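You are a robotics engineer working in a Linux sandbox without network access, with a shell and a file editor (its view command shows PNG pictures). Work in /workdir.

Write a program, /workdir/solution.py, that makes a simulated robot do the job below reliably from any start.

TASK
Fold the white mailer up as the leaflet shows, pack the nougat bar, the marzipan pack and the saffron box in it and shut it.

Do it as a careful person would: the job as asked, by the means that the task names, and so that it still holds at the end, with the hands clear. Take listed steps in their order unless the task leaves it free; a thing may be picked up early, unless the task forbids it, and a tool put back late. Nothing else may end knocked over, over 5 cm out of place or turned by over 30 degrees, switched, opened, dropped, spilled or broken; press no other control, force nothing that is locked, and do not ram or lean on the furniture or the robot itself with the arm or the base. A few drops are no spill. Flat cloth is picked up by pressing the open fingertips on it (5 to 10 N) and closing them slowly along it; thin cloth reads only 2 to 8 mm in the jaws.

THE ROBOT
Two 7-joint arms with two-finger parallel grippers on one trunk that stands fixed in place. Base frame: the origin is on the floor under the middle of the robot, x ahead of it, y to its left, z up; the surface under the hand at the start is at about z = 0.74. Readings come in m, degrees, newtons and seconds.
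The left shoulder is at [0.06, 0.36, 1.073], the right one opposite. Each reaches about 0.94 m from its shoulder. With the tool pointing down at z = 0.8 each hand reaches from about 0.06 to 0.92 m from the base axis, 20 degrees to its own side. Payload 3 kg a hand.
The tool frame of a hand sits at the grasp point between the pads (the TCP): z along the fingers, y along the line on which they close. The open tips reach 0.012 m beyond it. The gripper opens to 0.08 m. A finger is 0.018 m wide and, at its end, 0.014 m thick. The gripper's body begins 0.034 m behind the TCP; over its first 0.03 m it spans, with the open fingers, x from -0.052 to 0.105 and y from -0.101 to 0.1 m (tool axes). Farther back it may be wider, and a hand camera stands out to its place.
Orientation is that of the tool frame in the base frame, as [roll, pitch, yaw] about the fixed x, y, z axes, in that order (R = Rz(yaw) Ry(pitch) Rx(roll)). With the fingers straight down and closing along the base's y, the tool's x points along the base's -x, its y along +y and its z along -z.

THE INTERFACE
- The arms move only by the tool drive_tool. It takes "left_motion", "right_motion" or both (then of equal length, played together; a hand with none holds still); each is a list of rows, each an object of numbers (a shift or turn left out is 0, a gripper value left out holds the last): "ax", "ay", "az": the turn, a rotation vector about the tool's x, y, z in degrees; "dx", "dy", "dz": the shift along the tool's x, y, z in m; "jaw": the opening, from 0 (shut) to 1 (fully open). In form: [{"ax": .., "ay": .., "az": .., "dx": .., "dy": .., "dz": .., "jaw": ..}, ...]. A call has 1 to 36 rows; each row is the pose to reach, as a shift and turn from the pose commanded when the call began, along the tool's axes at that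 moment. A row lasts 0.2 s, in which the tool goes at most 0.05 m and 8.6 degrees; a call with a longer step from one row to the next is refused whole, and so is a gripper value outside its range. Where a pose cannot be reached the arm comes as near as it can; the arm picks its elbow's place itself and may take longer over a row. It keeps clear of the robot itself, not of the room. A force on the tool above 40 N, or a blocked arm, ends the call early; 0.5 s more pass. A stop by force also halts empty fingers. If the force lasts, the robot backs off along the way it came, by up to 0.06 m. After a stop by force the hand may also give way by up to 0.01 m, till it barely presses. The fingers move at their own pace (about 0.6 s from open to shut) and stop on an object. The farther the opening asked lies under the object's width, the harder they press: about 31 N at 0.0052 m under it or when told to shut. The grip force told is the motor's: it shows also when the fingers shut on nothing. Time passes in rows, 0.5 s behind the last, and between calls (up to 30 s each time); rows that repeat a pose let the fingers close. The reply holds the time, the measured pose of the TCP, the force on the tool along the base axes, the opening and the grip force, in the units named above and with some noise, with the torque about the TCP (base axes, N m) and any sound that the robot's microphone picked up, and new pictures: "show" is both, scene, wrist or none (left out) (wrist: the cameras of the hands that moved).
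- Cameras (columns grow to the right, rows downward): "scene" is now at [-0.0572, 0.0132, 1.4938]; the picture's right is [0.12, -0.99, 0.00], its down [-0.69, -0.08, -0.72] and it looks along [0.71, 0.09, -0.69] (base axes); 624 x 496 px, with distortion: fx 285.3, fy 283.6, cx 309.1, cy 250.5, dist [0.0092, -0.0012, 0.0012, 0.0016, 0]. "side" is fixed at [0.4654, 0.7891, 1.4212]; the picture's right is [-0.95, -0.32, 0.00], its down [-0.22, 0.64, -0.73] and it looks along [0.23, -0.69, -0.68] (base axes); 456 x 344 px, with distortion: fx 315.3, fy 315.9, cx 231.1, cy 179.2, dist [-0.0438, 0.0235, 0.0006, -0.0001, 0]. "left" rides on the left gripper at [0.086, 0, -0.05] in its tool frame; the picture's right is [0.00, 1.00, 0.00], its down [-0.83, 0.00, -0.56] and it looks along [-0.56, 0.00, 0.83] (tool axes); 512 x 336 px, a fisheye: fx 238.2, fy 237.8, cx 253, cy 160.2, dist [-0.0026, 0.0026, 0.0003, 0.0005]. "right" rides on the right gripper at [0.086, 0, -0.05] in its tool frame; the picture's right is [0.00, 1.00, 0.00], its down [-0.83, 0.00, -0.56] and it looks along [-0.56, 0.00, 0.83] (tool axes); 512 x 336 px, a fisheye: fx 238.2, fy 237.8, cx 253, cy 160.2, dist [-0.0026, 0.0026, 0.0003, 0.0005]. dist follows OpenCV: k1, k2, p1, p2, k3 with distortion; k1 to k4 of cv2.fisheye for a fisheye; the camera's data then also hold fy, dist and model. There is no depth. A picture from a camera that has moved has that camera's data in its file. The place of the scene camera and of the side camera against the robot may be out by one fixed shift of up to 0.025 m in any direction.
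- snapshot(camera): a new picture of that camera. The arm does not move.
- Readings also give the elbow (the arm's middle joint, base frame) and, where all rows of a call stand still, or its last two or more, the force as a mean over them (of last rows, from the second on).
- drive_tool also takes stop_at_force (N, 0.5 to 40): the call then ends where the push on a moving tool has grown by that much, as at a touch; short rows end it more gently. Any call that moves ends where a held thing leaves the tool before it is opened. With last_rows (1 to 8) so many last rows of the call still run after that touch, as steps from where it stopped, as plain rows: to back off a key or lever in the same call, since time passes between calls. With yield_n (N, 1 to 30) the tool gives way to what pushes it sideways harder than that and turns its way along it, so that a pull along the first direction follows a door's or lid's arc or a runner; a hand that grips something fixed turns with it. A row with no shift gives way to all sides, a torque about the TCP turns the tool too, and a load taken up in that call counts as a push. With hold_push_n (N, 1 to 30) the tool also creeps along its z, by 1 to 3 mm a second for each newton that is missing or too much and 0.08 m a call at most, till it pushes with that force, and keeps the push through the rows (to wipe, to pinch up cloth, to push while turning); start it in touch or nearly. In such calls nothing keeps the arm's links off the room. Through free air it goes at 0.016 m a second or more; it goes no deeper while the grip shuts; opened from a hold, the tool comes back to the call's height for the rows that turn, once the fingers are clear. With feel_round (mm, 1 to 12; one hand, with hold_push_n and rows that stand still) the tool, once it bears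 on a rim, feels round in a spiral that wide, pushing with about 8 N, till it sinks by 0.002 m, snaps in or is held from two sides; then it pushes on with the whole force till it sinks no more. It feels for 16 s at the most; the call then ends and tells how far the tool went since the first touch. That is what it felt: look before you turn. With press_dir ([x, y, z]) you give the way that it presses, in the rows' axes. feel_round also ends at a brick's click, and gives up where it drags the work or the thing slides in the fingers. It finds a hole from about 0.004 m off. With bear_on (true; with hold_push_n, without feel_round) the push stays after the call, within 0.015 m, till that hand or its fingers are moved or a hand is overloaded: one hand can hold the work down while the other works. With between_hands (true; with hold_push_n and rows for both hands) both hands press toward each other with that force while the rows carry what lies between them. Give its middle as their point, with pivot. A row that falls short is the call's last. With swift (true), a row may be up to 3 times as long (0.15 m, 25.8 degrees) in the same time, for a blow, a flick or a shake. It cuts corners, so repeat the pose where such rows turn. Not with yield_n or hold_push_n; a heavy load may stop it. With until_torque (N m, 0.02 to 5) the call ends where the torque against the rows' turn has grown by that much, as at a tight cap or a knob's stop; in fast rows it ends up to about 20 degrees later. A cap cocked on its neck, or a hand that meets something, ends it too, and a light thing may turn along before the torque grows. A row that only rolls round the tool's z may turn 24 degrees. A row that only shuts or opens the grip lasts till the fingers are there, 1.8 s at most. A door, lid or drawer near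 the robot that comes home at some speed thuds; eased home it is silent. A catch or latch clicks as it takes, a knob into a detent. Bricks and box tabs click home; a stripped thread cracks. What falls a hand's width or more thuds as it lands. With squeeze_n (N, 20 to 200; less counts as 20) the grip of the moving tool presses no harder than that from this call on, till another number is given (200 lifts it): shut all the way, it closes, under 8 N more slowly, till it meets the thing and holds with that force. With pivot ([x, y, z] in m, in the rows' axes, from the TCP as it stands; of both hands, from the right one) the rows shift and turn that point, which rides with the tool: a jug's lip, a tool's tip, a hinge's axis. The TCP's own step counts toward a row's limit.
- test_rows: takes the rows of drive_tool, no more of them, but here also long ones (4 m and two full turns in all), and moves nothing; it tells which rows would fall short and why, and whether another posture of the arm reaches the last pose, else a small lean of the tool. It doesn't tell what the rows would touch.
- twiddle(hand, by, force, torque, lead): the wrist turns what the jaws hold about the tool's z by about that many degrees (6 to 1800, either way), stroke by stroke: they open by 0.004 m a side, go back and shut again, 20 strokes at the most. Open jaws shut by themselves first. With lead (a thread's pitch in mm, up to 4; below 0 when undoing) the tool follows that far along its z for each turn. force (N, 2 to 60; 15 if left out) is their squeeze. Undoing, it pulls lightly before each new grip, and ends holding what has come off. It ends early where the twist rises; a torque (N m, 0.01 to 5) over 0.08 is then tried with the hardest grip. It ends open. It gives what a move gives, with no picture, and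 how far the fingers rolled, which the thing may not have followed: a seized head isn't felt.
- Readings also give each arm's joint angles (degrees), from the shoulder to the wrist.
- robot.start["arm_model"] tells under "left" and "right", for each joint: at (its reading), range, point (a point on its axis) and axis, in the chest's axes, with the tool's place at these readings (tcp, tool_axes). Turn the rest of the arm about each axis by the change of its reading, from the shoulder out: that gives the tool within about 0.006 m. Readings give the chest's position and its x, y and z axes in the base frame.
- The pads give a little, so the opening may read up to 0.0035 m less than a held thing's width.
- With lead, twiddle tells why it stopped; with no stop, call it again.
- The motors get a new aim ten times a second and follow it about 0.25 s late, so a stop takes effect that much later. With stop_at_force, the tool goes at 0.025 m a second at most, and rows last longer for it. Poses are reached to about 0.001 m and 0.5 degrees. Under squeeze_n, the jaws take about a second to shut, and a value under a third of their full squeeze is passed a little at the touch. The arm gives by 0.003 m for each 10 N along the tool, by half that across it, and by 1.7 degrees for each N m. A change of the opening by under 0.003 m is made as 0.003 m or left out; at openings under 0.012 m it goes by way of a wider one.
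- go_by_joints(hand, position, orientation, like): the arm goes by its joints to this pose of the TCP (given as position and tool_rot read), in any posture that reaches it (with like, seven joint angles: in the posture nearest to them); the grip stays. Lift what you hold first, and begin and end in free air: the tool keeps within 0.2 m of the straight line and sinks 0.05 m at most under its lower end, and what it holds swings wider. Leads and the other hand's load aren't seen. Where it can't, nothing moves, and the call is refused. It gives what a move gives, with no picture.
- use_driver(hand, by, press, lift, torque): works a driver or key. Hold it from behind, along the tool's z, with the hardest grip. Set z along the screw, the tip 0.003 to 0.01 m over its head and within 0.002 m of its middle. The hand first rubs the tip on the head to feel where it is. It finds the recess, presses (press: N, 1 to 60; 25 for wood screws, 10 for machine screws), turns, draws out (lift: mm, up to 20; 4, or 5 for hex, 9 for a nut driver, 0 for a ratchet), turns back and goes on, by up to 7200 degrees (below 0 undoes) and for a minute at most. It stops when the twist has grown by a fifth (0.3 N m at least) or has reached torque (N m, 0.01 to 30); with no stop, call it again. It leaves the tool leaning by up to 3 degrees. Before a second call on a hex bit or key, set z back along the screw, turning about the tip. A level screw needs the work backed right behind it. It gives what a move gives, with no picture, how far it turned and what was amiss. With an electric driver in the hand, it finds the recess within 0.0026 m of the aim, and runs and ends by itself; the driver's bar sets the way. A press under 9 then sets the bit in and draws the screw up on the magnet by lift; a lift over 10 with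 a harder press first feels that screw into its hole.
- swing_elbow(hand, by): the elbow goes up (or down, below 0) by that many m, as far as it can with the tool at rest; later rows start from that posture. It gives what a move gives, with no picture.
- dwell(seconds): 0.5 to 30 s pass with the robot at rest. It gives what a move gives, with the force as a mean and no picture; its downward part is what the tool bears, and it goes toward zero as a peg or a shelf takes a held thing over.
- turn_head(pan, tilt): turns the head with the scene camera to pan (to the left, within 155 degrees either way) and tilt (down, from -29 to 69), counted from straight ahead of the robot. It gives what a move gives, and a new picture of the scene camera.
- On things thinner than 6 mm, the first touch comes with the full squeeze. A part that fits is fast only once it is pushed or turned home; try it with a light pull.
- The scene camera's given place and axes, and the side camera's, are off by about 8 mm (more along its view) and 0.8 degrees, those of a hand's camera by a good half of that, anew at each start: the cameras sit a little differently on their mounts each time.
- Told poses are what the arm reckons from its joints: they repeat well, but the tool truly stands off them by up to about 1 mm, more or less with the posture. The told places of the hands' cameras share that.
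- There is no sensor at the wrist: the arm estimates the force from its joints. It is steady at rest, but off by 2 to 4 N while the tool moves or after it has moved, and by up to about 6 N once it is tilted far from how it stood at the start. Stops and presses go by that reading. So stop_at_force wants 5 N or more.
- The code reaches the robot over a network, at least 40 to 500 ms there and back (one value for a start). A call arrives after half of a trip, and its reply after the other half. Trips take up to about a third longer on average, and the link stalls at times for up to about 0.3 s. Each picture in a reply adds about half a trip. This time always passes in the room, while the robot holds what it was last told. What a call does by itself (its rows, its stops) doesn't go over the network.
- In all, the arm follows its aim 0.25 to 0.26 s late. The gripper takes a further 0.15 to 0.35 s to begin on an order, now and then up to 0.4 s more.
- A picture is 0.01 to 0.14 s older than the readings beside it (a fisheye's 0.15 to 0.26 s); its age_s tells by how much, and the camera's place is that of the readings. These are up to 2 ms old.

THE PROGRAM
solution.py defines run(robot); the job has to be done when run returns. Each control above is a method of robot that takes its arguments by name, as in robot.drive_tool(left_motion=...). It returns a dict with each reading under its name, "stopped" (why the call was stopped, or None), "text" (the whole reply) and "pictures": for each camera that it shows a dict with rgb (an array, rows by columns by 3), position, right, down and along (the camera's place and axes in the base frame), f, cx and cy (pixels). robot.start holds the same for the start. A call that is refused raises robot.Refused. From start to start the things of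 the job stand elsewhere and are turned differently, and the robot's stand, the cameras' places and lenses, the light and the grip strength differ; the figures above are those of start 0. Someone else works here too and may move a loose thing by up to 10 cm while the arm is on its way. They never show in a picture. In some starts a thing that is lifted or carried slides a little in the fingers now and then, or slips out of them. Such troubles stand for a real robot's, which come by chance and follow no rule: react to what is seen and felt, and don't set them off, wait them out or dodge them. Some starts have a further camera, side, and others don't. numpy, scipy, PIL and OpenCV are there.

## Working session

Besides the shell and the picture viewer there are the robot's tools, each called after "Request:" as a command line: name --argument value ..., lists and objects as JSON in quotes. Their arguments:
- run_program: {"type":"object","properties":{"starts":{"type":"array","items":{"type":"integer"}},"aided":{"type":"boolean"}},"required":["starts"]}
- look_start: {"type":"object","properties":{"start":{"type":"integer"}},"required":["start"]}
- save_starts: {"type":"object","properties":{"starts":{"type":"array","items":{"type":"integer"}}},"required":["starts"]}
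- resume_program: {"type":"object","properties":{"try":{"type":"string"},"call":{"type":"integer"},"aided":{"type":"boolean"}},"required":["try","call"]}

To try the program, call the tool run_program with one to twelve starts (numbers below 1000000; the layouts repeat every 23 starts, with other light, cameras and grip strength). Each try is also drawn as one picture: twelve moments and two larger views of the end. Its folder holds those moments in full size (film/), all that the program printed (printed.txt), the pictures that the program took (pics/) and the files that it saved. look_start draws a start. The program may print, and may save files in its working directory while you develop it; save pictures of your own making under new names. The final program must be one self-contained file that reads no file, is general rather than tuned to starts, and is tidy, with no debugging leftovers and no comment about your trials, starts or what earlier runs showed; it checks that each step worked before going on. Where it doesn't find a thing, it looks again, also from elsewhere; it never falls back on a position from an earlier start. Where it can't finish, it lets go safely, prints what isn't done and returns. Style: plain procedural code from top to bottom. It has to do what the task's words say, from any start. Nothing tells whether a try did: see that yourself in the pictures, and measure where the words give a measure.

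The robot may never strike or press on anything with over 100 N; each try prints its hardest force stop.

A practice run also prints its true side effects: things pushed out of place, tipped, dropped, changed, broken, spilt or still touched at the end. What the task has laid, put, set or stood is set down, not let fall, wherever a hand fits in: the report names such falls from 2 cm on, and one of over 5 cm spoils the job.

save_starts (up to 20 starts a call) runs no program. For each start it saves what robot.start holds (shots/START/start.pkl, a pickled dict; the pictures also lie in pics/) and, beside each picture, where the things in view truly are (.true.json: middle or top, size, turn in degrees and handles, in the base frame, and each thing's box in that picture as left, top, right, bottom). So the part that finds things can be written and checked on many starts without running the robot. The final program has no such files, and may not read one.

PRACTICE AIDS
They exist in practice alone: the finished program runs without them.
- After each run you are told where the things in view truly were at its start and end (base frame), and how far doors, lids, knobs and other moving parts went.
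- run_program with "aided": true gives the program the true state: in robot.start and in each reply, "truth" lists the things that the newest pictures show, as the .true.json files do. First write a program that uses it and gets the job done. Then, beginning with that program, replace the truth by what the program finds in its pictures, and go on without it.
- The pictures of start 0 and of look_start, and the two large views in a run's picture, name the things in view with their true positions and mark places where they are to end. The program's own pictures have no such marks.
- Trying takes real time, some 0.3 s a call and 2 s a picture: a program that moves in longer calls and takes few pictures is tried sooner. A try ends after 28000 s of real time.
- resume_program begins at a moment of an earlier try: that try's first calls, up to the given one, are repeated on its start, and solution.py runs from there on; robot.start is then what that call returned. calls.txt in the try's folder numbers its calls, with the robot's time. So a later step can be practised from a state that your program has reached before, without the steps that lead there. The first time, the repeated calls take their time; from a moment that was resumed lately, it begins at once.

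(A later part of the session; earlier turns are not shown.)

```bash
cd /workdir && ls && cat lib.py && cat dev.py && cat mk && cat t.py
```

```text
base.py
col.py
dev.py
geo.py
ik.py
k.py
k1.py
k2.py
k3.py
lay.py
lib.py
m.png
m2.png
m_left.png
m_scene.png
mk
mont.py
pics
rect.py
runs
shots
solution.py
start0
steps.py
summ.py
t.py
t038.py
t041.py
t042.py
t043.py
t045.py
top.py
"""Fold the mailer, pack the three goods and shut it. Lengths are in mm, angles in degrees."""
import numpy as np
import cv2
from scipy.spatial.transform import Rotation

TABLE = 740.0
TIP = 12.0
X, Y, Z = np.eye(3)
S = {}


class Trouble(Exception):
    """A step did not go as planned."""


# ---------------------------------------------------------------- geometry

def sin(a):
    return np.sin(np.radians(a))


def cos(a):
    return np.cos(np.radians(a))


def shift(x, y=0.0, z=0.0):
    T = np.eye(4)
    T[:3, 3] = x if np.ndim(x) else (x, y, z)
    return T


def turn(axis, angle, about=(0, 0, 0)):
    x, y, z = axis
    K = np.array([[0, -z, y], [z, 0, -x], [-y, x, 0]], float)
    T = np.eye(4)
    T[:3, :3] += sin(angle) * K + (1 - cos(angle)) * K @ K
    T[:3, 3] = about - T[:3, :3] @ about
    return T


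def inv(T):
    return np.linalg.inv(T)


def apply(T, points):
    return np.asarray(points, float) @ T[:3, :3].T + T[:3, 3]


def rotvec(T):
    return Rotation.from_matrix(T[:3, :3]).as_rotvec(degrees=True)


def from_rotvec(vector, place=(0, 0, 0)):
    T = shift(np.array(place, float))
    T[:3, :3] = Rotation.from_rotvec(vector, degrees=True).as_matrix()
    return T


def between(A, B, t):
    D = inv(A) @ B
    return A @ from_rotvec(rotvec(D) * t, D[:3, 3] * t)


def heading(T):
    return np.degrees(np.arctan2(T[1, 0], T[0, 0]))


def level(place, yaw):
    """A frame that lies on the table."""
    return shift(place[0], place[1], TABLE) @ turn(Z, yaw)


def tool(place, camera, lean=0.0, toward=0.0, contact=(0, 0, 0)):
    """Pose of the fingertips, pointing down.

    camera is the azimuth of the camera's side; the hand leans toward another azimuth.
    contact is the point of the fingers (tool axes, from the tips) that comes to place.
    """
    lean_axis = (-sin(toward), cos(toward), 0)
    return (shift(np.array(place, float)) @ turn(lean_axis, lean) @ turn(Z, camera) @ turn(X, 180)
            @ shift(-np.array(contact, float)))


# ---------------------------------------------------------------- the blank
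# Flat coordinates: x to the right, y toward the lid, z up, origin under the middle of the floor.

CARD = 3.0
PANELS = {
    'floor': (None, None, None, [(-98.2, -56.5), (98.2, -56.5), (98.2, 56.5), (-98.2, 56.5)]),
    'front': ('floor', (0, -56.5), -X, [(-94.8, -56.5), (-94.8, -123.5), (-10, -123.5), (-7, -116.5), (0, -113.5),
                                        (7, -116.5), (10, -123.5), (94.8, -123.5), (94.8, -56.5)]),
    'back': ('floor', (0, 56.5), X, [(-94.8, 56.5), (94.8, 56.5), (94.8, 123.5), (-94.8, 123.5)]),
    'lid': ('back', (0, 123.5), X, [(-87, 123.5), (87, 123.5), (87, 233), (-87, 233)]),
    'flap': ('lid', (0, 233), X, [(-82.5, 233), (82.5, 233), (82.5, 276), (80, 285), (73.5, 291.5), (64.5, 294),
                                  (-64.5, 294), (-73.5, 291.5), (-80, 285), (-82.5, 276)]),
}
for side in (-1, 1):
    for name, parent, hinge, outline in (
            ('front ear', 'front', 94.8, [(94.8, -59.5), (94.8, -121), (123, -120), (147, -106), (147, -59.5)]),
            ('back ear', 'back', 94.8, [(94.8, 59.5), (147, 59.5), (147, 106), (123, 120), (94.8, 121)]),
            ('outer', 'floor', 98.2, [(98.2, -58), (165.3, -58), (165.3, 58), (98.2, 58)]),
            ('top', ('outer', side), 165.3, [(165.3, -54), (172, -54), (172, 54), (165.3, 54)]),
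            ('inner', ('top', side), 172, [(172, -54), (236, -51), (236, 51), (172, 54)]),
            ('wing', 'lid', 87, [(87, 125), (100, 127), (115, 136), (130, 150), (145, 172), (145, 206), (87, 226)])):
        PANELS[name, side] = (parent, (side * hinge, 0), -side * Y, [(side * x, y) for x, y in outline][::side])
CREASES = [name for name in PANELS if name != 'floor']


def crease(name, angle):
    """The motion of a panel that folds by angle, in flat coordinates."""
    _, hinge, axis, _ = PANELS[name]
    return turn(axis, angle, (hinge[0], hinge[1], CARD / 2))


def panel_frames(floor, angles):
    frames = {'floor': floor}
    for name in CREASES:
        frames[name] = frames[PANELS[name][0]] @ crease(name, angles[name])
    return frames


# ---------------------------------------------------------------- moving

HANDS = {-1: 'left', 1: 'right'}


def measured(hand):
    reply = S['reply']
    T = shift(np.array(reply[hand + '_position']) * 1000)
    T[:3, :3] = Rotation.from_euler('xyz', reply[hand + '_tool_rot'], degrees=True).as_matrix()
    return T @ shift(0, 0, TIP)


def opening(hand):
    return S['reply'][hand + '_grip_width'] * 1000


def row(start, goal, jaw):
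    D = shift(0, 0, TIP) @ inv(start) @ goal @ shift(0, 0, -TIP)
    values = dict(zip(('dx', 'dy', 'dz', 'ax', 'ay', 'az'), map(float, np.r_[D[:3, 3] / 1000, rotvec(D)])))
    if jaw is not None:
        values['jaw'] = float(np.clip(jaw / 80, 0, 1))
    return values


def move(paths, jaw=None, step=40.0, twist=8.0, **options):
    """Take the fingertips of one or both hands through their poses; True if a touch ended it."""
    paths = {hand: path if isinstance(path, list) else [path] for hand, path in paths.items()}
    poses = {hand: [S[hand]] for hand in paths}
    for k in range(max(map(len, paths.values()))):
        legs = {hand: (poses[hand][-1], path[min(k, len(path) - 1)]) for hand, path in paths.items()}
        count = int(np.ceil(max(max(np.linalg.norm(B[:3, 3] - A[:3, 3]) / step,
                                    np.linalg.norm(rotvec(inv(A) @ B)) / twist, 0.5) for A, B in legs.values())))
        for hand, (A, B) in legs.items():
            poses[hand] += [between(A, B, (i + 1) / count) for i in range(count)]
    for first in range(1, len(poses[hand]), 36):
        rows = {hand + '_motion': [row(S[hand], T, (jaw or {}).get(hand)) for T in poses[hand][first:first + 36]]
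                for hand in poses}
        reply = S['reply'] = S['robot'].drive_tool(**rows, **options)
        short = [line for line in reply['text'].split('\n') if 'out of reach' in line]
        for hand in poses:
            S[hand] = measured(hand) if reply['stopped'] or short else poses[hand][first:first + 36][-1]
        if short or (reply['stopped'] and 'stop_at_force' not in options):
            raise Trouble(short[0] if short else reply['stopped'])
        if reply['stopped']:
            return True
    return False


def grip(hand, width, **options):
    move({hand: [S[hand]] * 2}, jaw={hand: width}, **options)


def swing(hand, goal, **options):
    """Move through free air, turning the wrist the way round that its range allows."""
    stop = -80 if hand == 'left' else 100
    a, b = [(heading(T) - stop) % 360 if hand == 'left' else -((stop - 20 - heading(T)) % 360)
            for T in (S[hand], goal)]
    count = int(abs(b - a) // 100) + 1
    unturned = shift(S[hand][:3, 3]) @ turn(Z, b - a) @ shift(-S[hand][:3, 3]) @ S[hand]
    path = []
    for i in range(1, count + 1):
        T = between(unturned, goal, i / count)
        path.append(turn(Z, (a - b) * (1 - i / count), T[:3, 3]) @ T)
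    move({hand: path}, **options)

# ---------------------------------------------------------------- development aids
np.set_printoptions(precision=1,suppress=True,linewidth=200)
TN={'white mailer':'floor','front wall':'front','back wall':'back','lid':'lid','tuck flap':'flap'}
for sd,w in HANDS.items():
    for a,b in(('front ear','front ear'),('back ear','back ear'),('outer wall','outer'),('wall top','top'),('inner wall','inner'),('lid wing','wing')): TN[w+' '+a]=(b,sd)
MID={'floor':(0,0),'front':(0,-89.8),'back':(0,90.2),'lid':(0,178.4),'flap':(0,263),'front ear':(120,-88.6),'back ear':(120,88.6),'outer':(132,0),'top':(168.9,0),'inner':(205.2,0),'wing':(111.9,178.2)}
def ab(n): return {'front':'FW','back':'BW','lid':'L','flap':'TF'}[n] if isinstance(n,str) else 'lr'[n[1]>0]+''.join(w[0] for w in n[0].split()).upper()
def truth(cams=''):
    rs=[S['robot'].snapshot(camera=c) for c in cams.split()] or [S['reply']]
    seen={}
    for r in rs:
        for t in r.get('truth') or []:
            n=t['name'].replace('white mailer ','')
            if n in TN: seen[TN[n]]=t
            else: S['things'][n]=t
    A=S['tangles']
    for n,t in seen.items():
        if n!='floor': A[n]=t['now']
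    ok=lambda n:n=='floor' or (n in seen and ok(PANELS[n][0]))
    F=panel_frames(np.eye(4),A); P=[];Q=[]
    for n,t in seen.items():
        if ok(n):
            m=MID[n] if isinstance(n,str) else (MID[n[0]][0]*n[1],MID[n[0]][1])
            P.append(apply(F[n],(m[0],m[1],1.5))); Q.append(np.array(t['centre'])*1000)
    if len(P)>=3:
        P,Q=np.array(P),np.array(Q); R=Rotation.align_vectors(Q-Q.mean(0),P-P.mean(0))[0].as_matrix()
        T=np.eye(4); T[:3,:3]=R; T[:3,3]=Q.mean(0)-R@P.mean(0); S['tfloor']=T
    S['seen']=seen
    return S['tfloor'],dict(A)
def init(robot):
    S.update(robot=robot,reply=robot.start,things={},tangles={n:0. for n in CREASES},tfloor=None)
    for h in HANDS.values(): S[h]=measured(h)
    truth()
def resync():
    for h in HANDS.values(): S[h]=measured(h)
def flat(T): return level(T[:3,3],heading(T))
def jt(): print('   ',*[np.round(S['reply'][h+'_joint angles']).astype(int) for h in HANDS.values()])
def st(tag,cams='scene',B=None):
    T,A=truth(cams); B=S['box'] if B is None else B; D=inv(B)@T; I=lambda v:np.round(v).astype(int)
    print(tag,' '.join('%s%s F%s w%.0f'%(h[0],I((inv(B)@measured(h))[:3,3]),I(B[:3,:3].T@S['reply'][h+'_ft_force']),opening(h)) for h in HANDS.values()),
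          'box',I(D[:3,3]),I(rotvec(D)),'|',' '.join('%s=%.0f'%(ab(n),A[n]) for n in CREASES if n in S['seen'] and abs(A[n])>1.5 and not (S.get('brief') and n not in('lid','flap',('wing',1),('wing',-1)) and abs(A[n]-90)<8.5)))
import pickle
class Counter:
    def __init__(s,r): s.r=r; s.start=r.start; s.Refused=r.Refused
    def __getattr__(s,n):
        f=getattr(s.r,n)
        def g(*a,**k): S['calls']+=1; return f(*a,**k)
        return g
def begin(robot):
    S['calls']=0; init(Counter(robot))
def mark(name): pickle.dump({k:v for k,v in S.items() if k not in('robot','reply')},open('mark_%s.pkl'%name,'wb'))
def restore(robot):
    S.update(pickle.loads(SAVED)); S.update(robot=Counter(robot),reply=robot.start)
def sounds(): return [l for l in S['reply']['text'].split('\n') if not l.startswith(('left','right','chest','head','clock'))]
#!/usr/bin/env python3
import sys,glob,pickle,ast
a=sys.argv[1:]; s=''.join(open('/workdir/'+f).read() for f in('lib.py','dev.py','steps.py',a[0] if a else 't.py'))
if len(a)>2:
    f=glob.glob('/workdir/runs/%s*/**/mark_%s.pkl'%(a[1],a[2]),recursive=True)[0]; b=open(f,'rb').read()
    s+='\nSAVED=%r\n'%b; print(f.split('/')[3],'call',pickle.loads(b)['calls'])
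ast.parse(s); open('/workdir/solution.py','w').write(s)
def run(robot):
    restore(robot); S['brief']=1
    tuck_wings(); mark('tucked')
    tuck_flap()
    press_lid()
```

```bash
cd /workdir && cat steps.py
```

```text
# ---------------------------------------------------------------- steps

def legs(a, b, step):
    a, b = np.array(a, float), np.array(b, float)
    count = int(np.abs(b - a).max() // step) + 1
    return [a + (b - a) * (i + 1) / count for i in range(count)]


def wall_hold(angle=90, roll=0, lift=0, box=None):
    """Pose of the hand that pinches the front wall; the box may be rolled onto a side crease."""
    box = S['box'] if box is None else box
    return (box @ shift(0, 0, lift) @ turn(Y, roll, (np.sign(roll) * 98.2, 0, 0)) @ crease('front', angle) @ S['pinch'])


def scoop(side):
    hand, holder, box = HANDS[side], HANDS[-side], S['box']
    u, camera = 40 * side, 90 - 90 * side

    def edge(v, z, lean=2.9, width=60, depth=0):
        return S['box'] @ tool((u, v, z), camera, lean, -90, (0, side * width / 2, -depth))

    def lid(z, aside=0):
        return S['box'] @ tool((u - side * aside, 170, z), 90 + 90 * side, 30, 90 + 90 * side)

    def arc(angle, push=7.5):
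        r = 180 - push - 2 * (angle / 37) ** 2
        return edge(56.5 - r * cos(angle), r * sin(angle))

    swing(holder, lid(150, 80), jaw={holder: 0})
    swing(hand, edge(-133, 120), jaw={hand: 60})
    S['box'] = flat(truth(hand)[0])
    move({hand: edge(-133, 10), holder: lid(40)})
    move({hand: edge(-133, -0.3)}, step=4)
    move({hand: edge(-121.5, -0.3)}, step=3)
    move({holder: lid(14)})
    move({holder: lid(0.5), hand: edge(-121.5, -2.5)}, step=3)
    move({hand: edge(-116, -2.5)}, step=1.5)
    move({hand: [arc(a) for a in np.r_[np.arange(-0.3, 10, 0.7), np.arange(11, 39, 1.3)]]})
    move({hand: [arc(38, -12), edge(-150, 90)]})
    move({hand: edge(-135, 40, 30, 80)}, jaw={hand: 80})
    move({hand: edge(-135, 9.5, 30, 80)}, step=10)
    move({hand: edge(-106, 9.5, 30, 80)}, stop_at_force=6)
    move({hand: edge(-86, 102, 50, 0, 20)}, step=8)
    grip(hand, 0, squeeze_n=40)
    move({holder: [lid(60), lid(250, 200)]})
    held = inv(panel_frames(*truth(hand + ' scene'))['front']) @ measured(hand)
    S['pinch'] = tool((held[0, 3], held[1, 3], 1.5), camera, 90, -90)


def raise_front(hand):
    move({hand: wall_hold(55, lift=15)}, step=15)
    move({hand: wall_hold(55, lift=-1)}, step=5)
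    move({hand: [wall_hold(a, lift=-1) for a in range(60, 91, 5)]})


def fold_front(hand):
    move({hand: [wall_hold(a, lift=-1) for a in list(range(95, 126, 5)) + list(range(120, 84, -5))]})


def press_front():
    box = S['box']

    def lid(z):
        return box @ tool((40, 160, z), 90, 15, 90)

    def pad(angle):
        return box @ tool(apply(crease('front', angle), (40, -111.5, 0)) - Z, 0, contact=(0, 17, 0))

    swing('left', lid(120), jaw={'left': 0})
    move({'left': lid(25)})
    move({'left': [lid(6), lid(-2.5)]}, step=3)
    grip('right', 34)
    move({'right': [pad(a) for a in range(80, 131, 5)]}, step=8)
    move({'right': [pad(a) for a in (140, 145, 150, 154)]}, step=2); st('154', 'right scene')
    for angle in range(157, 180, 3):
        move({'right': [pad(angle)] * 4}); st(str(angle), 'right scene')
        if measured('right')[2, 3] < TABLE + 23:
            break
    move({'right': [pad(a) for a in (160, 150, 140, 130, 120, 110, 100)] + [shift(0, 0, 35) @ pad(90)]}, step=8)
    move({'left': lid(100)})


def take_front(side):
    """Pinch the front wall near one end and seat the box on the table by touch."""
    hand = HANDS[side]
    floor, angles = truth(hand + ' scene')
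    wall = panel_frames(floor, angles)['front']
    S['pinch'] = shift(68 * side, -98.5, 1.5) @ turn(Z, 15 * side) @ tool((0, 0, 0), 90 - 90 * side, 90, -90)
    move({hand: wall @ shift(0, -40, 0) @ S['pinch']}, jaw={hand: 34})
    move({hand: wall @ S['pinch']}, step=10)
    grip(hand, 0, squeeze_n=200)
    S['box'] = flat(floor)
    move({hand: wall_hold(85, lift=6)})
    if not move({hand: wall_hold(85, lift=-12)}, stop_at_force=6):
        raise Trouble('no table under the box')
    sunk = (wall_hold(85)[2, 3] - measured(hand)[2, 3])
    S['pinch'] = shift(0, sunk, 0) @ S['pinch']
    move({hand: wall_hold(85)})


def fold_back():
    box = S['box']
    wing = shift(-105, 193, 1.5) @ tool((0, 0, 0), -135, 90, 135)

    def under(out, z):
        return box @ tool((-105 - 0.707 * out, 191.5 + 0.707 * out, z), -135, 30, 135, (0, 40, 0))

    def held(pitch, back, lid):
        return box @ turn(X, pitch, (0, -56.5, 1.5)) @ crease('back', back) @ crease('lid', lid) @ wing

    swing('left', under(55, 90), jaw={'left': 80})
    move({'left': under(55, 25), 'right': wall_hold(85, 10)})
    move({'left': [under(55, 11), under(22, 11)]}, step=6)
    move({'right': wall_hold(85, lift=-1)}, twist=4)
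    stages = [(22, 18, 3), (0, 60, -10), (0, 105, -55), (0, 135, -88), (0, 70, -43)]
    move({'left': held(*stages[0])}, step=10, twist=4)
    grip('left', 0, squeeze_n=40)
    for a, b in zip(stages, stages[1:]):
        move({'left': [held(*k) for k in legs(a, b, 5)]}, step=15, twist=5)
    grip('left', 30)
    move({'left': S['left'] @ shift(0, 0, -70)})
    move({'left': S['left'] @ shift(0, 0, -60)}, jaw={'left': 0})


def slide(hand, goal):
    start = S['box']
    move({hand: [wall_hold(88, lift=2, box=between(start, goal, t)) for t in np.linspace(0, 1, 8)]}, step=25, twist=6)
    S['box'] = goal
    move({hand: wall_hold(lift=-2)})


def beside(side, out, v, z, camera, lean):
    """A pose at one side of the box; camera is 0 outward and 90 toward the front."""
    azimuth = 90 - 90 * side - side * camera
    return S['box'] @ tool((side * out, v, z), azimuth, lean, azimuth)


def fold_ears(side):
    hand = HANDS[side]

    def go(points, **options):
        move({hand: [beside(side, *point) for point in points]}, **options)

    def pad(out, v, z, camera, lean=0):
        outward = 90 - 90 * side
        return S['box'] @ tool((side * out, v, z), outward - side * camera, lean, outward, (0, -side * 40, 0))

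    swing(hand, pad(185, 108, 130, 45, 18), jaw={hand: 80})
    move({hand: pad(175, 108, 45, 45, 18)})
    move({hand: [pad(175, 108, 29, 45, 18), pad(136, 104, 29, 45, 18)]}, step=10)
    move({hand: [pad(134, 68, 30, 45, 15), pad(124, 42, 32, 55, 8), pad(108, 28, 32, 75, 3), pad(92, 26, 32, 90),
                 pad(70, 33, 32, 90)]}, step=8, twist=6)
    move({hand: [pad(120, 20, 32, 90), pad(125, 10, 90, 90)]}, step=12)
    grip(hand, 0)
    go([(140, -60, 110, 50, 10), (130, -112, 90, 0, 20)])
    go([(130, -112, 34, 0, 20)], step=10)
    go([(135, -80, 34, 0, 20), (133, -45, 34, 0, 20), (112, -28, 34, 0, 20), (88, -22, 34, 0, 20), (68, -26, 34, 0, 20)], step=8)
    go([(70, -18, 34, 0, 20), (70, -15, 90, 0, 20)], step=10)
    go([(200, 0, 170, 0, 20), (380, 0, 250, 45, 10)])


def prebend(side):
    angles = list(range(5, 61, 5)) + list(range(55, -1, -5))
    move({HANDS[-side]: [wall_hold(90, side * a, box=S['box'] @ shift(-side * 120 * (a / 60) ** 2)) for a in angles]
          + [wall_hold(lift=-2)]})


def park(hand):
    side = 1 if hand == 'right' else -1
    move({hand: shift(0, 0, 60) @ S[hand]})
    swing(hand, tool((480, S['box'][1, 3] - side * 400, 1010), 180 - side * 45))


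def release(hand):
    grip(hand, 30)
    move({hand: S[hand] @ shift(0, 0, -50)})


def lid_hold(back, lid, push=0):
    return S['box'] @ crease('back', back) @ crease('lid', lid) @ shift(0, -push, 0) @ S['grasp']


def take_flap():
    """Pinch the flap, so that the lid steers the back wall."""
    box = S['box']
    floor, angles = truth('left scene')
    S['grasp'] = shift(45, 268, 1.5) @ tool((0, 0, 0), 170, 90, 80)
    flap = panel_frames(floor, angles)['flap']

    def under(out, below):
        return box @ tool(apply(inv(box) @ flap, (45 + 0.17 * out, 268 + out, 0)) - below * Z, 170, 30, 80, (0, 40, 0))

    swing('left', under(65, -60), jaw={'left': 80})
    move({'left': [under(65, 20), under(3, 20)]}, step=15)
    move({'left': lid_hold(72, -27)}, step=10, twist=4)
    grip('left', 0, squeeze_n=200); st('pinched', 'left scene')
    print(np.round(inv(panel_frames(*truth('scene'))['flap']) @ measured('left'), 2)[:3, 3])


def stand_back():
    move({'left': [lid_hold(*k) for k in legs((72, -27), (92, -12), 3)]}, step=10)


def under_side(side, angle, lean=20, extra=0):
    return S['box'] @ tool((side * (98.2 + 138 * cos(angle) + extra), -5, 1.5 + 138 * sin(angle)), 270, lean,
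                           90 - 90 * side, (0, side * 14, -18))


def reach_under(hand, side, angle):
    swing(hand, shift(0, 0, 80) @ under_side(side, angle, extra=25), jaw={hand: 0})
    move({hand: [under_side(side, angle, extra=25), under_side(side, angle)]}, step=10)


def raise_side(hand, side, start):
    move({hand: [under_side(side, a) for a in np.linspace(start, 55, 6)]
          + [under_side(side, a, 15) for a in np.linspace(60, 90, 6)]}, step=10)
    st('90', hand + ' scene')


def roll_in(hand, side):
    box = S['box']
    outward = 90 - 90 * side

    def over(out, z, width=50, lean=15):
        return box @ tool((side * out, -5, z), 270, lean, outward, (0, side * (width / 2 + 7), 0))

    move({hand: over(107, 118)}, jaw={hand: 50})
    move({hand: [over(95 + 50 * cos(a), 71 + 50 * sin(a)) for a in range(105, 181, 15)]}, step=10)
    move({hand: [over(54, 50, lean=8), over(56, 29, lean=0)]}, step=8)
    st('down', hand + ' scene')


def click_in(hand, side):
    def astride(z, lean=0, out=95):
        return S['box'] @ tool((side * out, -5, z), 270, lean, 90 - 90 * side)

    move({hand: astride(29, out=92)}, jaw={hand: 30}, step=2, squeeze_n=200)
    for attempt in range(4):
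        move({hand: [astride(29)] * 3}, jaw={hand: 8.5}); st('squeeze', hand + ' scene')
        if opening(hand) > 11:
            move({hand: [astride(30, 7), astride(29)]}, twist=2); st('rock', hand + ' scene')
        if opening(hand) < 11:
            move({hand: astride(15)}, step=1.5); print(sounds()); heard = S['reply']['text']; st('press', hand + ' scene')
            if 'click' in heard:
                return
        move({hand: astride(29)}, jaw={hand: 24})
    raise Trouble('no click')


def side_hold(side, box=None, z=26):
    return (S['box'] if box is None else box) @ tool((side * 95, -5, z), 270)


def fold_flap():
    def held(lid, flap):
        return S['box'] @ crease('back', 89) @ crease('lid', lid) @ crease('flap', flap) @ S['grasp']

    S['grasp'] = inv(panel_frames(*truth('left scene'))['flap']) @ measured('left')
    stages = [(-14, 3), (-50, 10), (-105, 58), (-112, 108), (-55, 55)]
    for a, b in zip(stages, stages[1:]):
        move({'left': [held(*k) for k in legs(a, b, 5)]}, step=15, twist=5); st(str(b), 'left scene')
    release('left')


def carry(hand, goal, height=25, way=0):
    """Lift the box by the hand that holds it and set it down elsewhere."""
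    start = S['box']
    hold = inv(start) @ S[hand]
    path = [level((1 - t) * start[:2, 3] + t * goal[:2, 3], heading(start) + t * ((heading(goal) - heading(start) + 180 - way) % 360 - 180 + way))
            for t in np.linspace(0, 1, 9)]
    move({hand: [shift(0, 0, height) @ B @ hold for B in path] + [shift(0, 0, 16) @ goal @ hold]}, step=25, twist=6)
    move({hand: shift(0, 0, -8) @ goal @ hold}, stop_at_force=5)
    S['box'] = goal


def take_corner(hand):
    """Pinch the standing front wall near its left end."""
    S['pinch'] = shift(-62, -100, 1.5) @ turn(Z, -22) @ tool((0, 0, 0), 180, 90, -90)
    swing(hand, wall_hold(88) @ shift(0, 0, -50), jaw={hand: 30})
    move({hand: wall_hold(88)}, step=10)
    grip(hand, 0, squeeze_n=200)


def fold_last_ears(hand):
    def at(u, v, z=42, lean=10, forward=0):
        return S['box'] @ shift(u, v, z) @ turn(X, forward) @ tool((0, 0, 0), 270, lean, 0)

    swing(hand, at(200, 76, 130, 20, 12), jaw={hand: 0})
    move({hand: at(195, 76, 44, 20, 12)})
    move({hand: [at(137, 74, 44, 20, 12), at(136, 45, 42, 15, 8), at(124, 26, forward=3), at(102, 16), at(80, 18),
                 at(68, 32), at(68, 43)]}, step=8); st('back ear', hand + ' scene')
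    move({hand: [at(68, 15), at(68, 0, 85), at(135, -95, 85)]}, step=15)
    move({hand: [at(135, -95), at(140, -60), at(134, -40), at(122, -25), at(102, -16), at(80, -18), at(68, -32),
                 at(68, -43)]}, step=8); st('front ear', hand + ' scene')
    move({hand: [at(68, -15), at(68, -10, 100), at(260, -10, 130)]}, step=15); st('ears', hand + ' scene')


def travel(hand, goal):
    """Go through free air by the joints, ending with the elbow up."""
    tcp = goal @ shift(0, 0, -TIP)
    S['reply'] = S['robot'].go_by_joints(
        hand=hand, position=[float(a) for a in tcp[:3, 3] / 1000],
        orientation=[float(a) for a in Rotation.from_matrix(tcp[:3, :3]).as_euler('xyz', degrees=True)],
        like=[0, 15, 0, 120, 0, 55, 0])
    S[hand] = measured(hand)


def wing_hold(side, lid, wing):
    return (S['box'] @ crease('back', 89) @ crease('lid', lid) @ crease(('wing', side), wing)
            @ shift(114 * side, 180, 1.5) @ tool((0, 0, 0), 38 * side - 90, 90, 90 - 52 * side))


def astride_wing(side, lid, out, behind=0, skew=25, up=77):
    """One finger lies behind the lid, the other holds the wing square to it."""
    T = turn(X, -0.45 * (lid + 10)) @ turn(Y, side * skew) @ tool((0, 0, 0), side * 40 - 90, 90, 90 - side * 50)
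    ahead = np.sign(T[2, 1])
    front, rear = [apply(T, [(x, ahead * k * (20 + y), -z) for x in (-9, 9) for y in (0, 14) for z in (0, 18)])
                   for k in (1, -1)]
    place = (side * (88.5 + out - (side * front[:, 0]).min()), 123.5 + up - front[:, 1].mean(), -behind - rear[:, 2].max())
    return S['box'] @ crease('back', 89) @ crease('lid', lid) @ shift(np.array(place)) @ T


def fold_wings():
    def go(*stages, **options):
        for a, b in zip(stages, stages[1:]):
            steps = legs(a, b, 5)
            move({HANDS[side]: [wing_hold(side, k[0], k[1 + (side > 0)]) for k in steps] for side in HANDS}, step=15, twist=5)
            st(str(b), 'left right scene'); jt()

    for side, hand in HANDS.items():
        swing(hand, shift(0, 0, 60) @ wing_hold(side, -34, 0) @ shift(0, 0, -70), jaw={hand: 80})
    move({hand: [wing_hold(side, -34, 0) @ shift(0, 0, -60), wing_hold(side, -34, 0)] for side, hand in HANDS.items()}, step=15)
    st('at wings', 'left right scene'); jt()
    move({hand: [S[hand]] * 2 for hand in HANDS.values()}, jaw={'left': 0, 'right': 0}, squeeze_n=200)
    go((-34, 0, 0), (50, 0, 0), (-25, 0, 0), (-25, 0, 105), (-25, 0, 35), (-25, 105, 35), (-8, 48, 48))
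    move({hand: [S[hand]] * 2 for hand in HANDS.values()}, jaw={'left': 40, 'right': 40})
    move({hand: S[hand] @ shift(0, 0, -55) for hand in HANDS.values()}); st('free', 'left right scene'); jt()


def tuck_wings():
    floor, angles = truth('left right scene')
    S['box'] = flat(floor)
    start = min(angles['lid'], 2)

    def both(points, **options):
        move({hand: [astride_wing(side, *point) for point in points] for side, hand in HANDS.items()}, **options)

    both([(start, 80, 6, 0)], jaw={'left': 40, 'right': 40})
    both([(start, 45, 6, 0)], step=15); st('ready', 'left right scene'); jt()
    both([(start, 20, 6, 0), (start, -1, 4, 0)], step=3); st('squeezed', 'left right scene')
    both([(start, -1, 4, 12), (start, -1, 3, 25)], twist=3); st('skewed', 'left right scene')
    for lids in ((5, 10, 15), (20, 25, 30), (35, 40, 45, 50)):
        both([(lid, -1, 0, 25, 77 - 0.12 * lid) for lid in lids], step=4)
        st(str(lids[-1]), 'left right scene')
    jt()
    both([(50, 4, 0, 25, 71)], step=2)
    leave_wing(1); st('one', 'left right scene')


def leave_wing(side):
    move({HANDS[side]: [astride_wing(side, 50, 30, 4, 25, 73), shift(0, 0, 40) @ astride_wing(side, 50, 70, 4, 25, 75)]}, step=15)


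def brace(gap):
    return S['box'] @ tool((-53, 72.5 + gap, 52), 132, 42, 132)


def tuck_flap():
    floor, angles = truth('left right scene')
    S['box'] = box = flat(floor)
    start = 45

    def on_flap(flap, lid=start):
        front = apply(crease('back', 89) @ crease('lid', start) @ crease('flap', flap), (5, 270, 0))
        return box @ turn(X, lid - start, (0, 56.5, 68.5)) @ tool(front + 23 * Y, 0)

    def on_lid(lid):
        return box @ tool(apply(crease('back', 89) @ crease('lid', lid), (5, 199, 0)) - 30 * Y, 0)

    move({'right': shift(0, 0, 30) @ S['right']}, jaw={'right': 46})
    move({'right': shift(0, 0, 40) @ on_flap(50)})
    move({'right': [on_flap(50), on_flap(66)]}, step=5); st('on flap', 'left right scene'); jt()
    leave_wing(-1)
    move({'left': [shift(0, 0, 15) @ brace(0) @ shift(0, 0, -70), brace(15)]}, jaw={'left': 0}, step=20)
    move({'left': brace(0)}, step=4); jt(); st('braced', 'left right scene')
    for flaps in ((73, 80), (90, 100), (108, 116)):
        move({'right': [on_flap(flap) for flap in flaps]}, step=3); st(str(flaps[-1]), 'right scene')
    for lids in ((48, 52, 56), (60, 64)):
        move({'right': [on_flap(116, lid) for lid in lids]}, step=4); st(str(lids[-1]), 'left right scene')
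    mark('entered')
    move({'right': [on_lid(65)] * 2}, jaw={'right': 60}, twist=4); st('opened', 'left right scene')
    move({'right': [on_lid(lid) for lid in (70, 75, 80, 85)]}, step=3); st('85', 'left right scene'); print(sounds())
    move({'right': S['right'] @ shift(0, 0, -40), 'left': brace(40)}, step=10); st('off', 'left right scene')


def press_lid():
    def top(z):
        return S['box'] @ tool((0, -35, z), 0)

    move({'right': top(120)}, jaw={'right': 0})
    move({'right': top(70)}, step=3); st('70', 'left right scene'); print(sounds())
    move({'right': top(66)}, step=2); st('66', 'left right scene'); print(sounds())
    move({'right': top(160)}, step=10); st('off', 'left right scene')
    S['robot'].dwell(seconds=20); st('later', 'left right scene')


GOODS = {'marzipan pack': (-28, 4, 270, 0, 28), 'saffron box': (27, 4, 270, 0, 28), 'nougat bar': (0, 7, 0, 12, 38)}


def pack(name):
    thing = S['things'][name]
    u, v, camera, tilt, z = GOODS[name]
    azimuth = (thing['yaw'] - 135) % 180 + 135
    grasp = tool((thing['centre'][0] * 1000, thing['centre'][1] * 1000, thing['centre'][2] * 1000 - 1.5), azimuth)
    width = thing['size'][1] * 1000
    swing('right', shift(0, 0, 110) @ grasp, jaw={'right': width + 18})
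    move({'right': shift(0, 0, 20) @ grasp})
    move({'right': grasp}, step=6)
    grip('right', 0, squeeze_n=20)
    move({'right': shift(0, 0, 95) @ grasp}, step=20)
    goal = S['box'] @ shift(u, v, z) @ turn(X, tilt) @ tool((0, 0, 0), camera)
    swing('right', shift(0, 0, 75) @ goal, step=25, twist=6)
    move({'right': goal}, step=8)
    grip('right', width + 8)
    move({'right': shift(0, 0, 110) @ goal}); st('out', 'right scene')
    print(apply(inv(S['box']), np.array(S['things'][name]['centre']) * 1000), S['things'][name]['yaw'])
```

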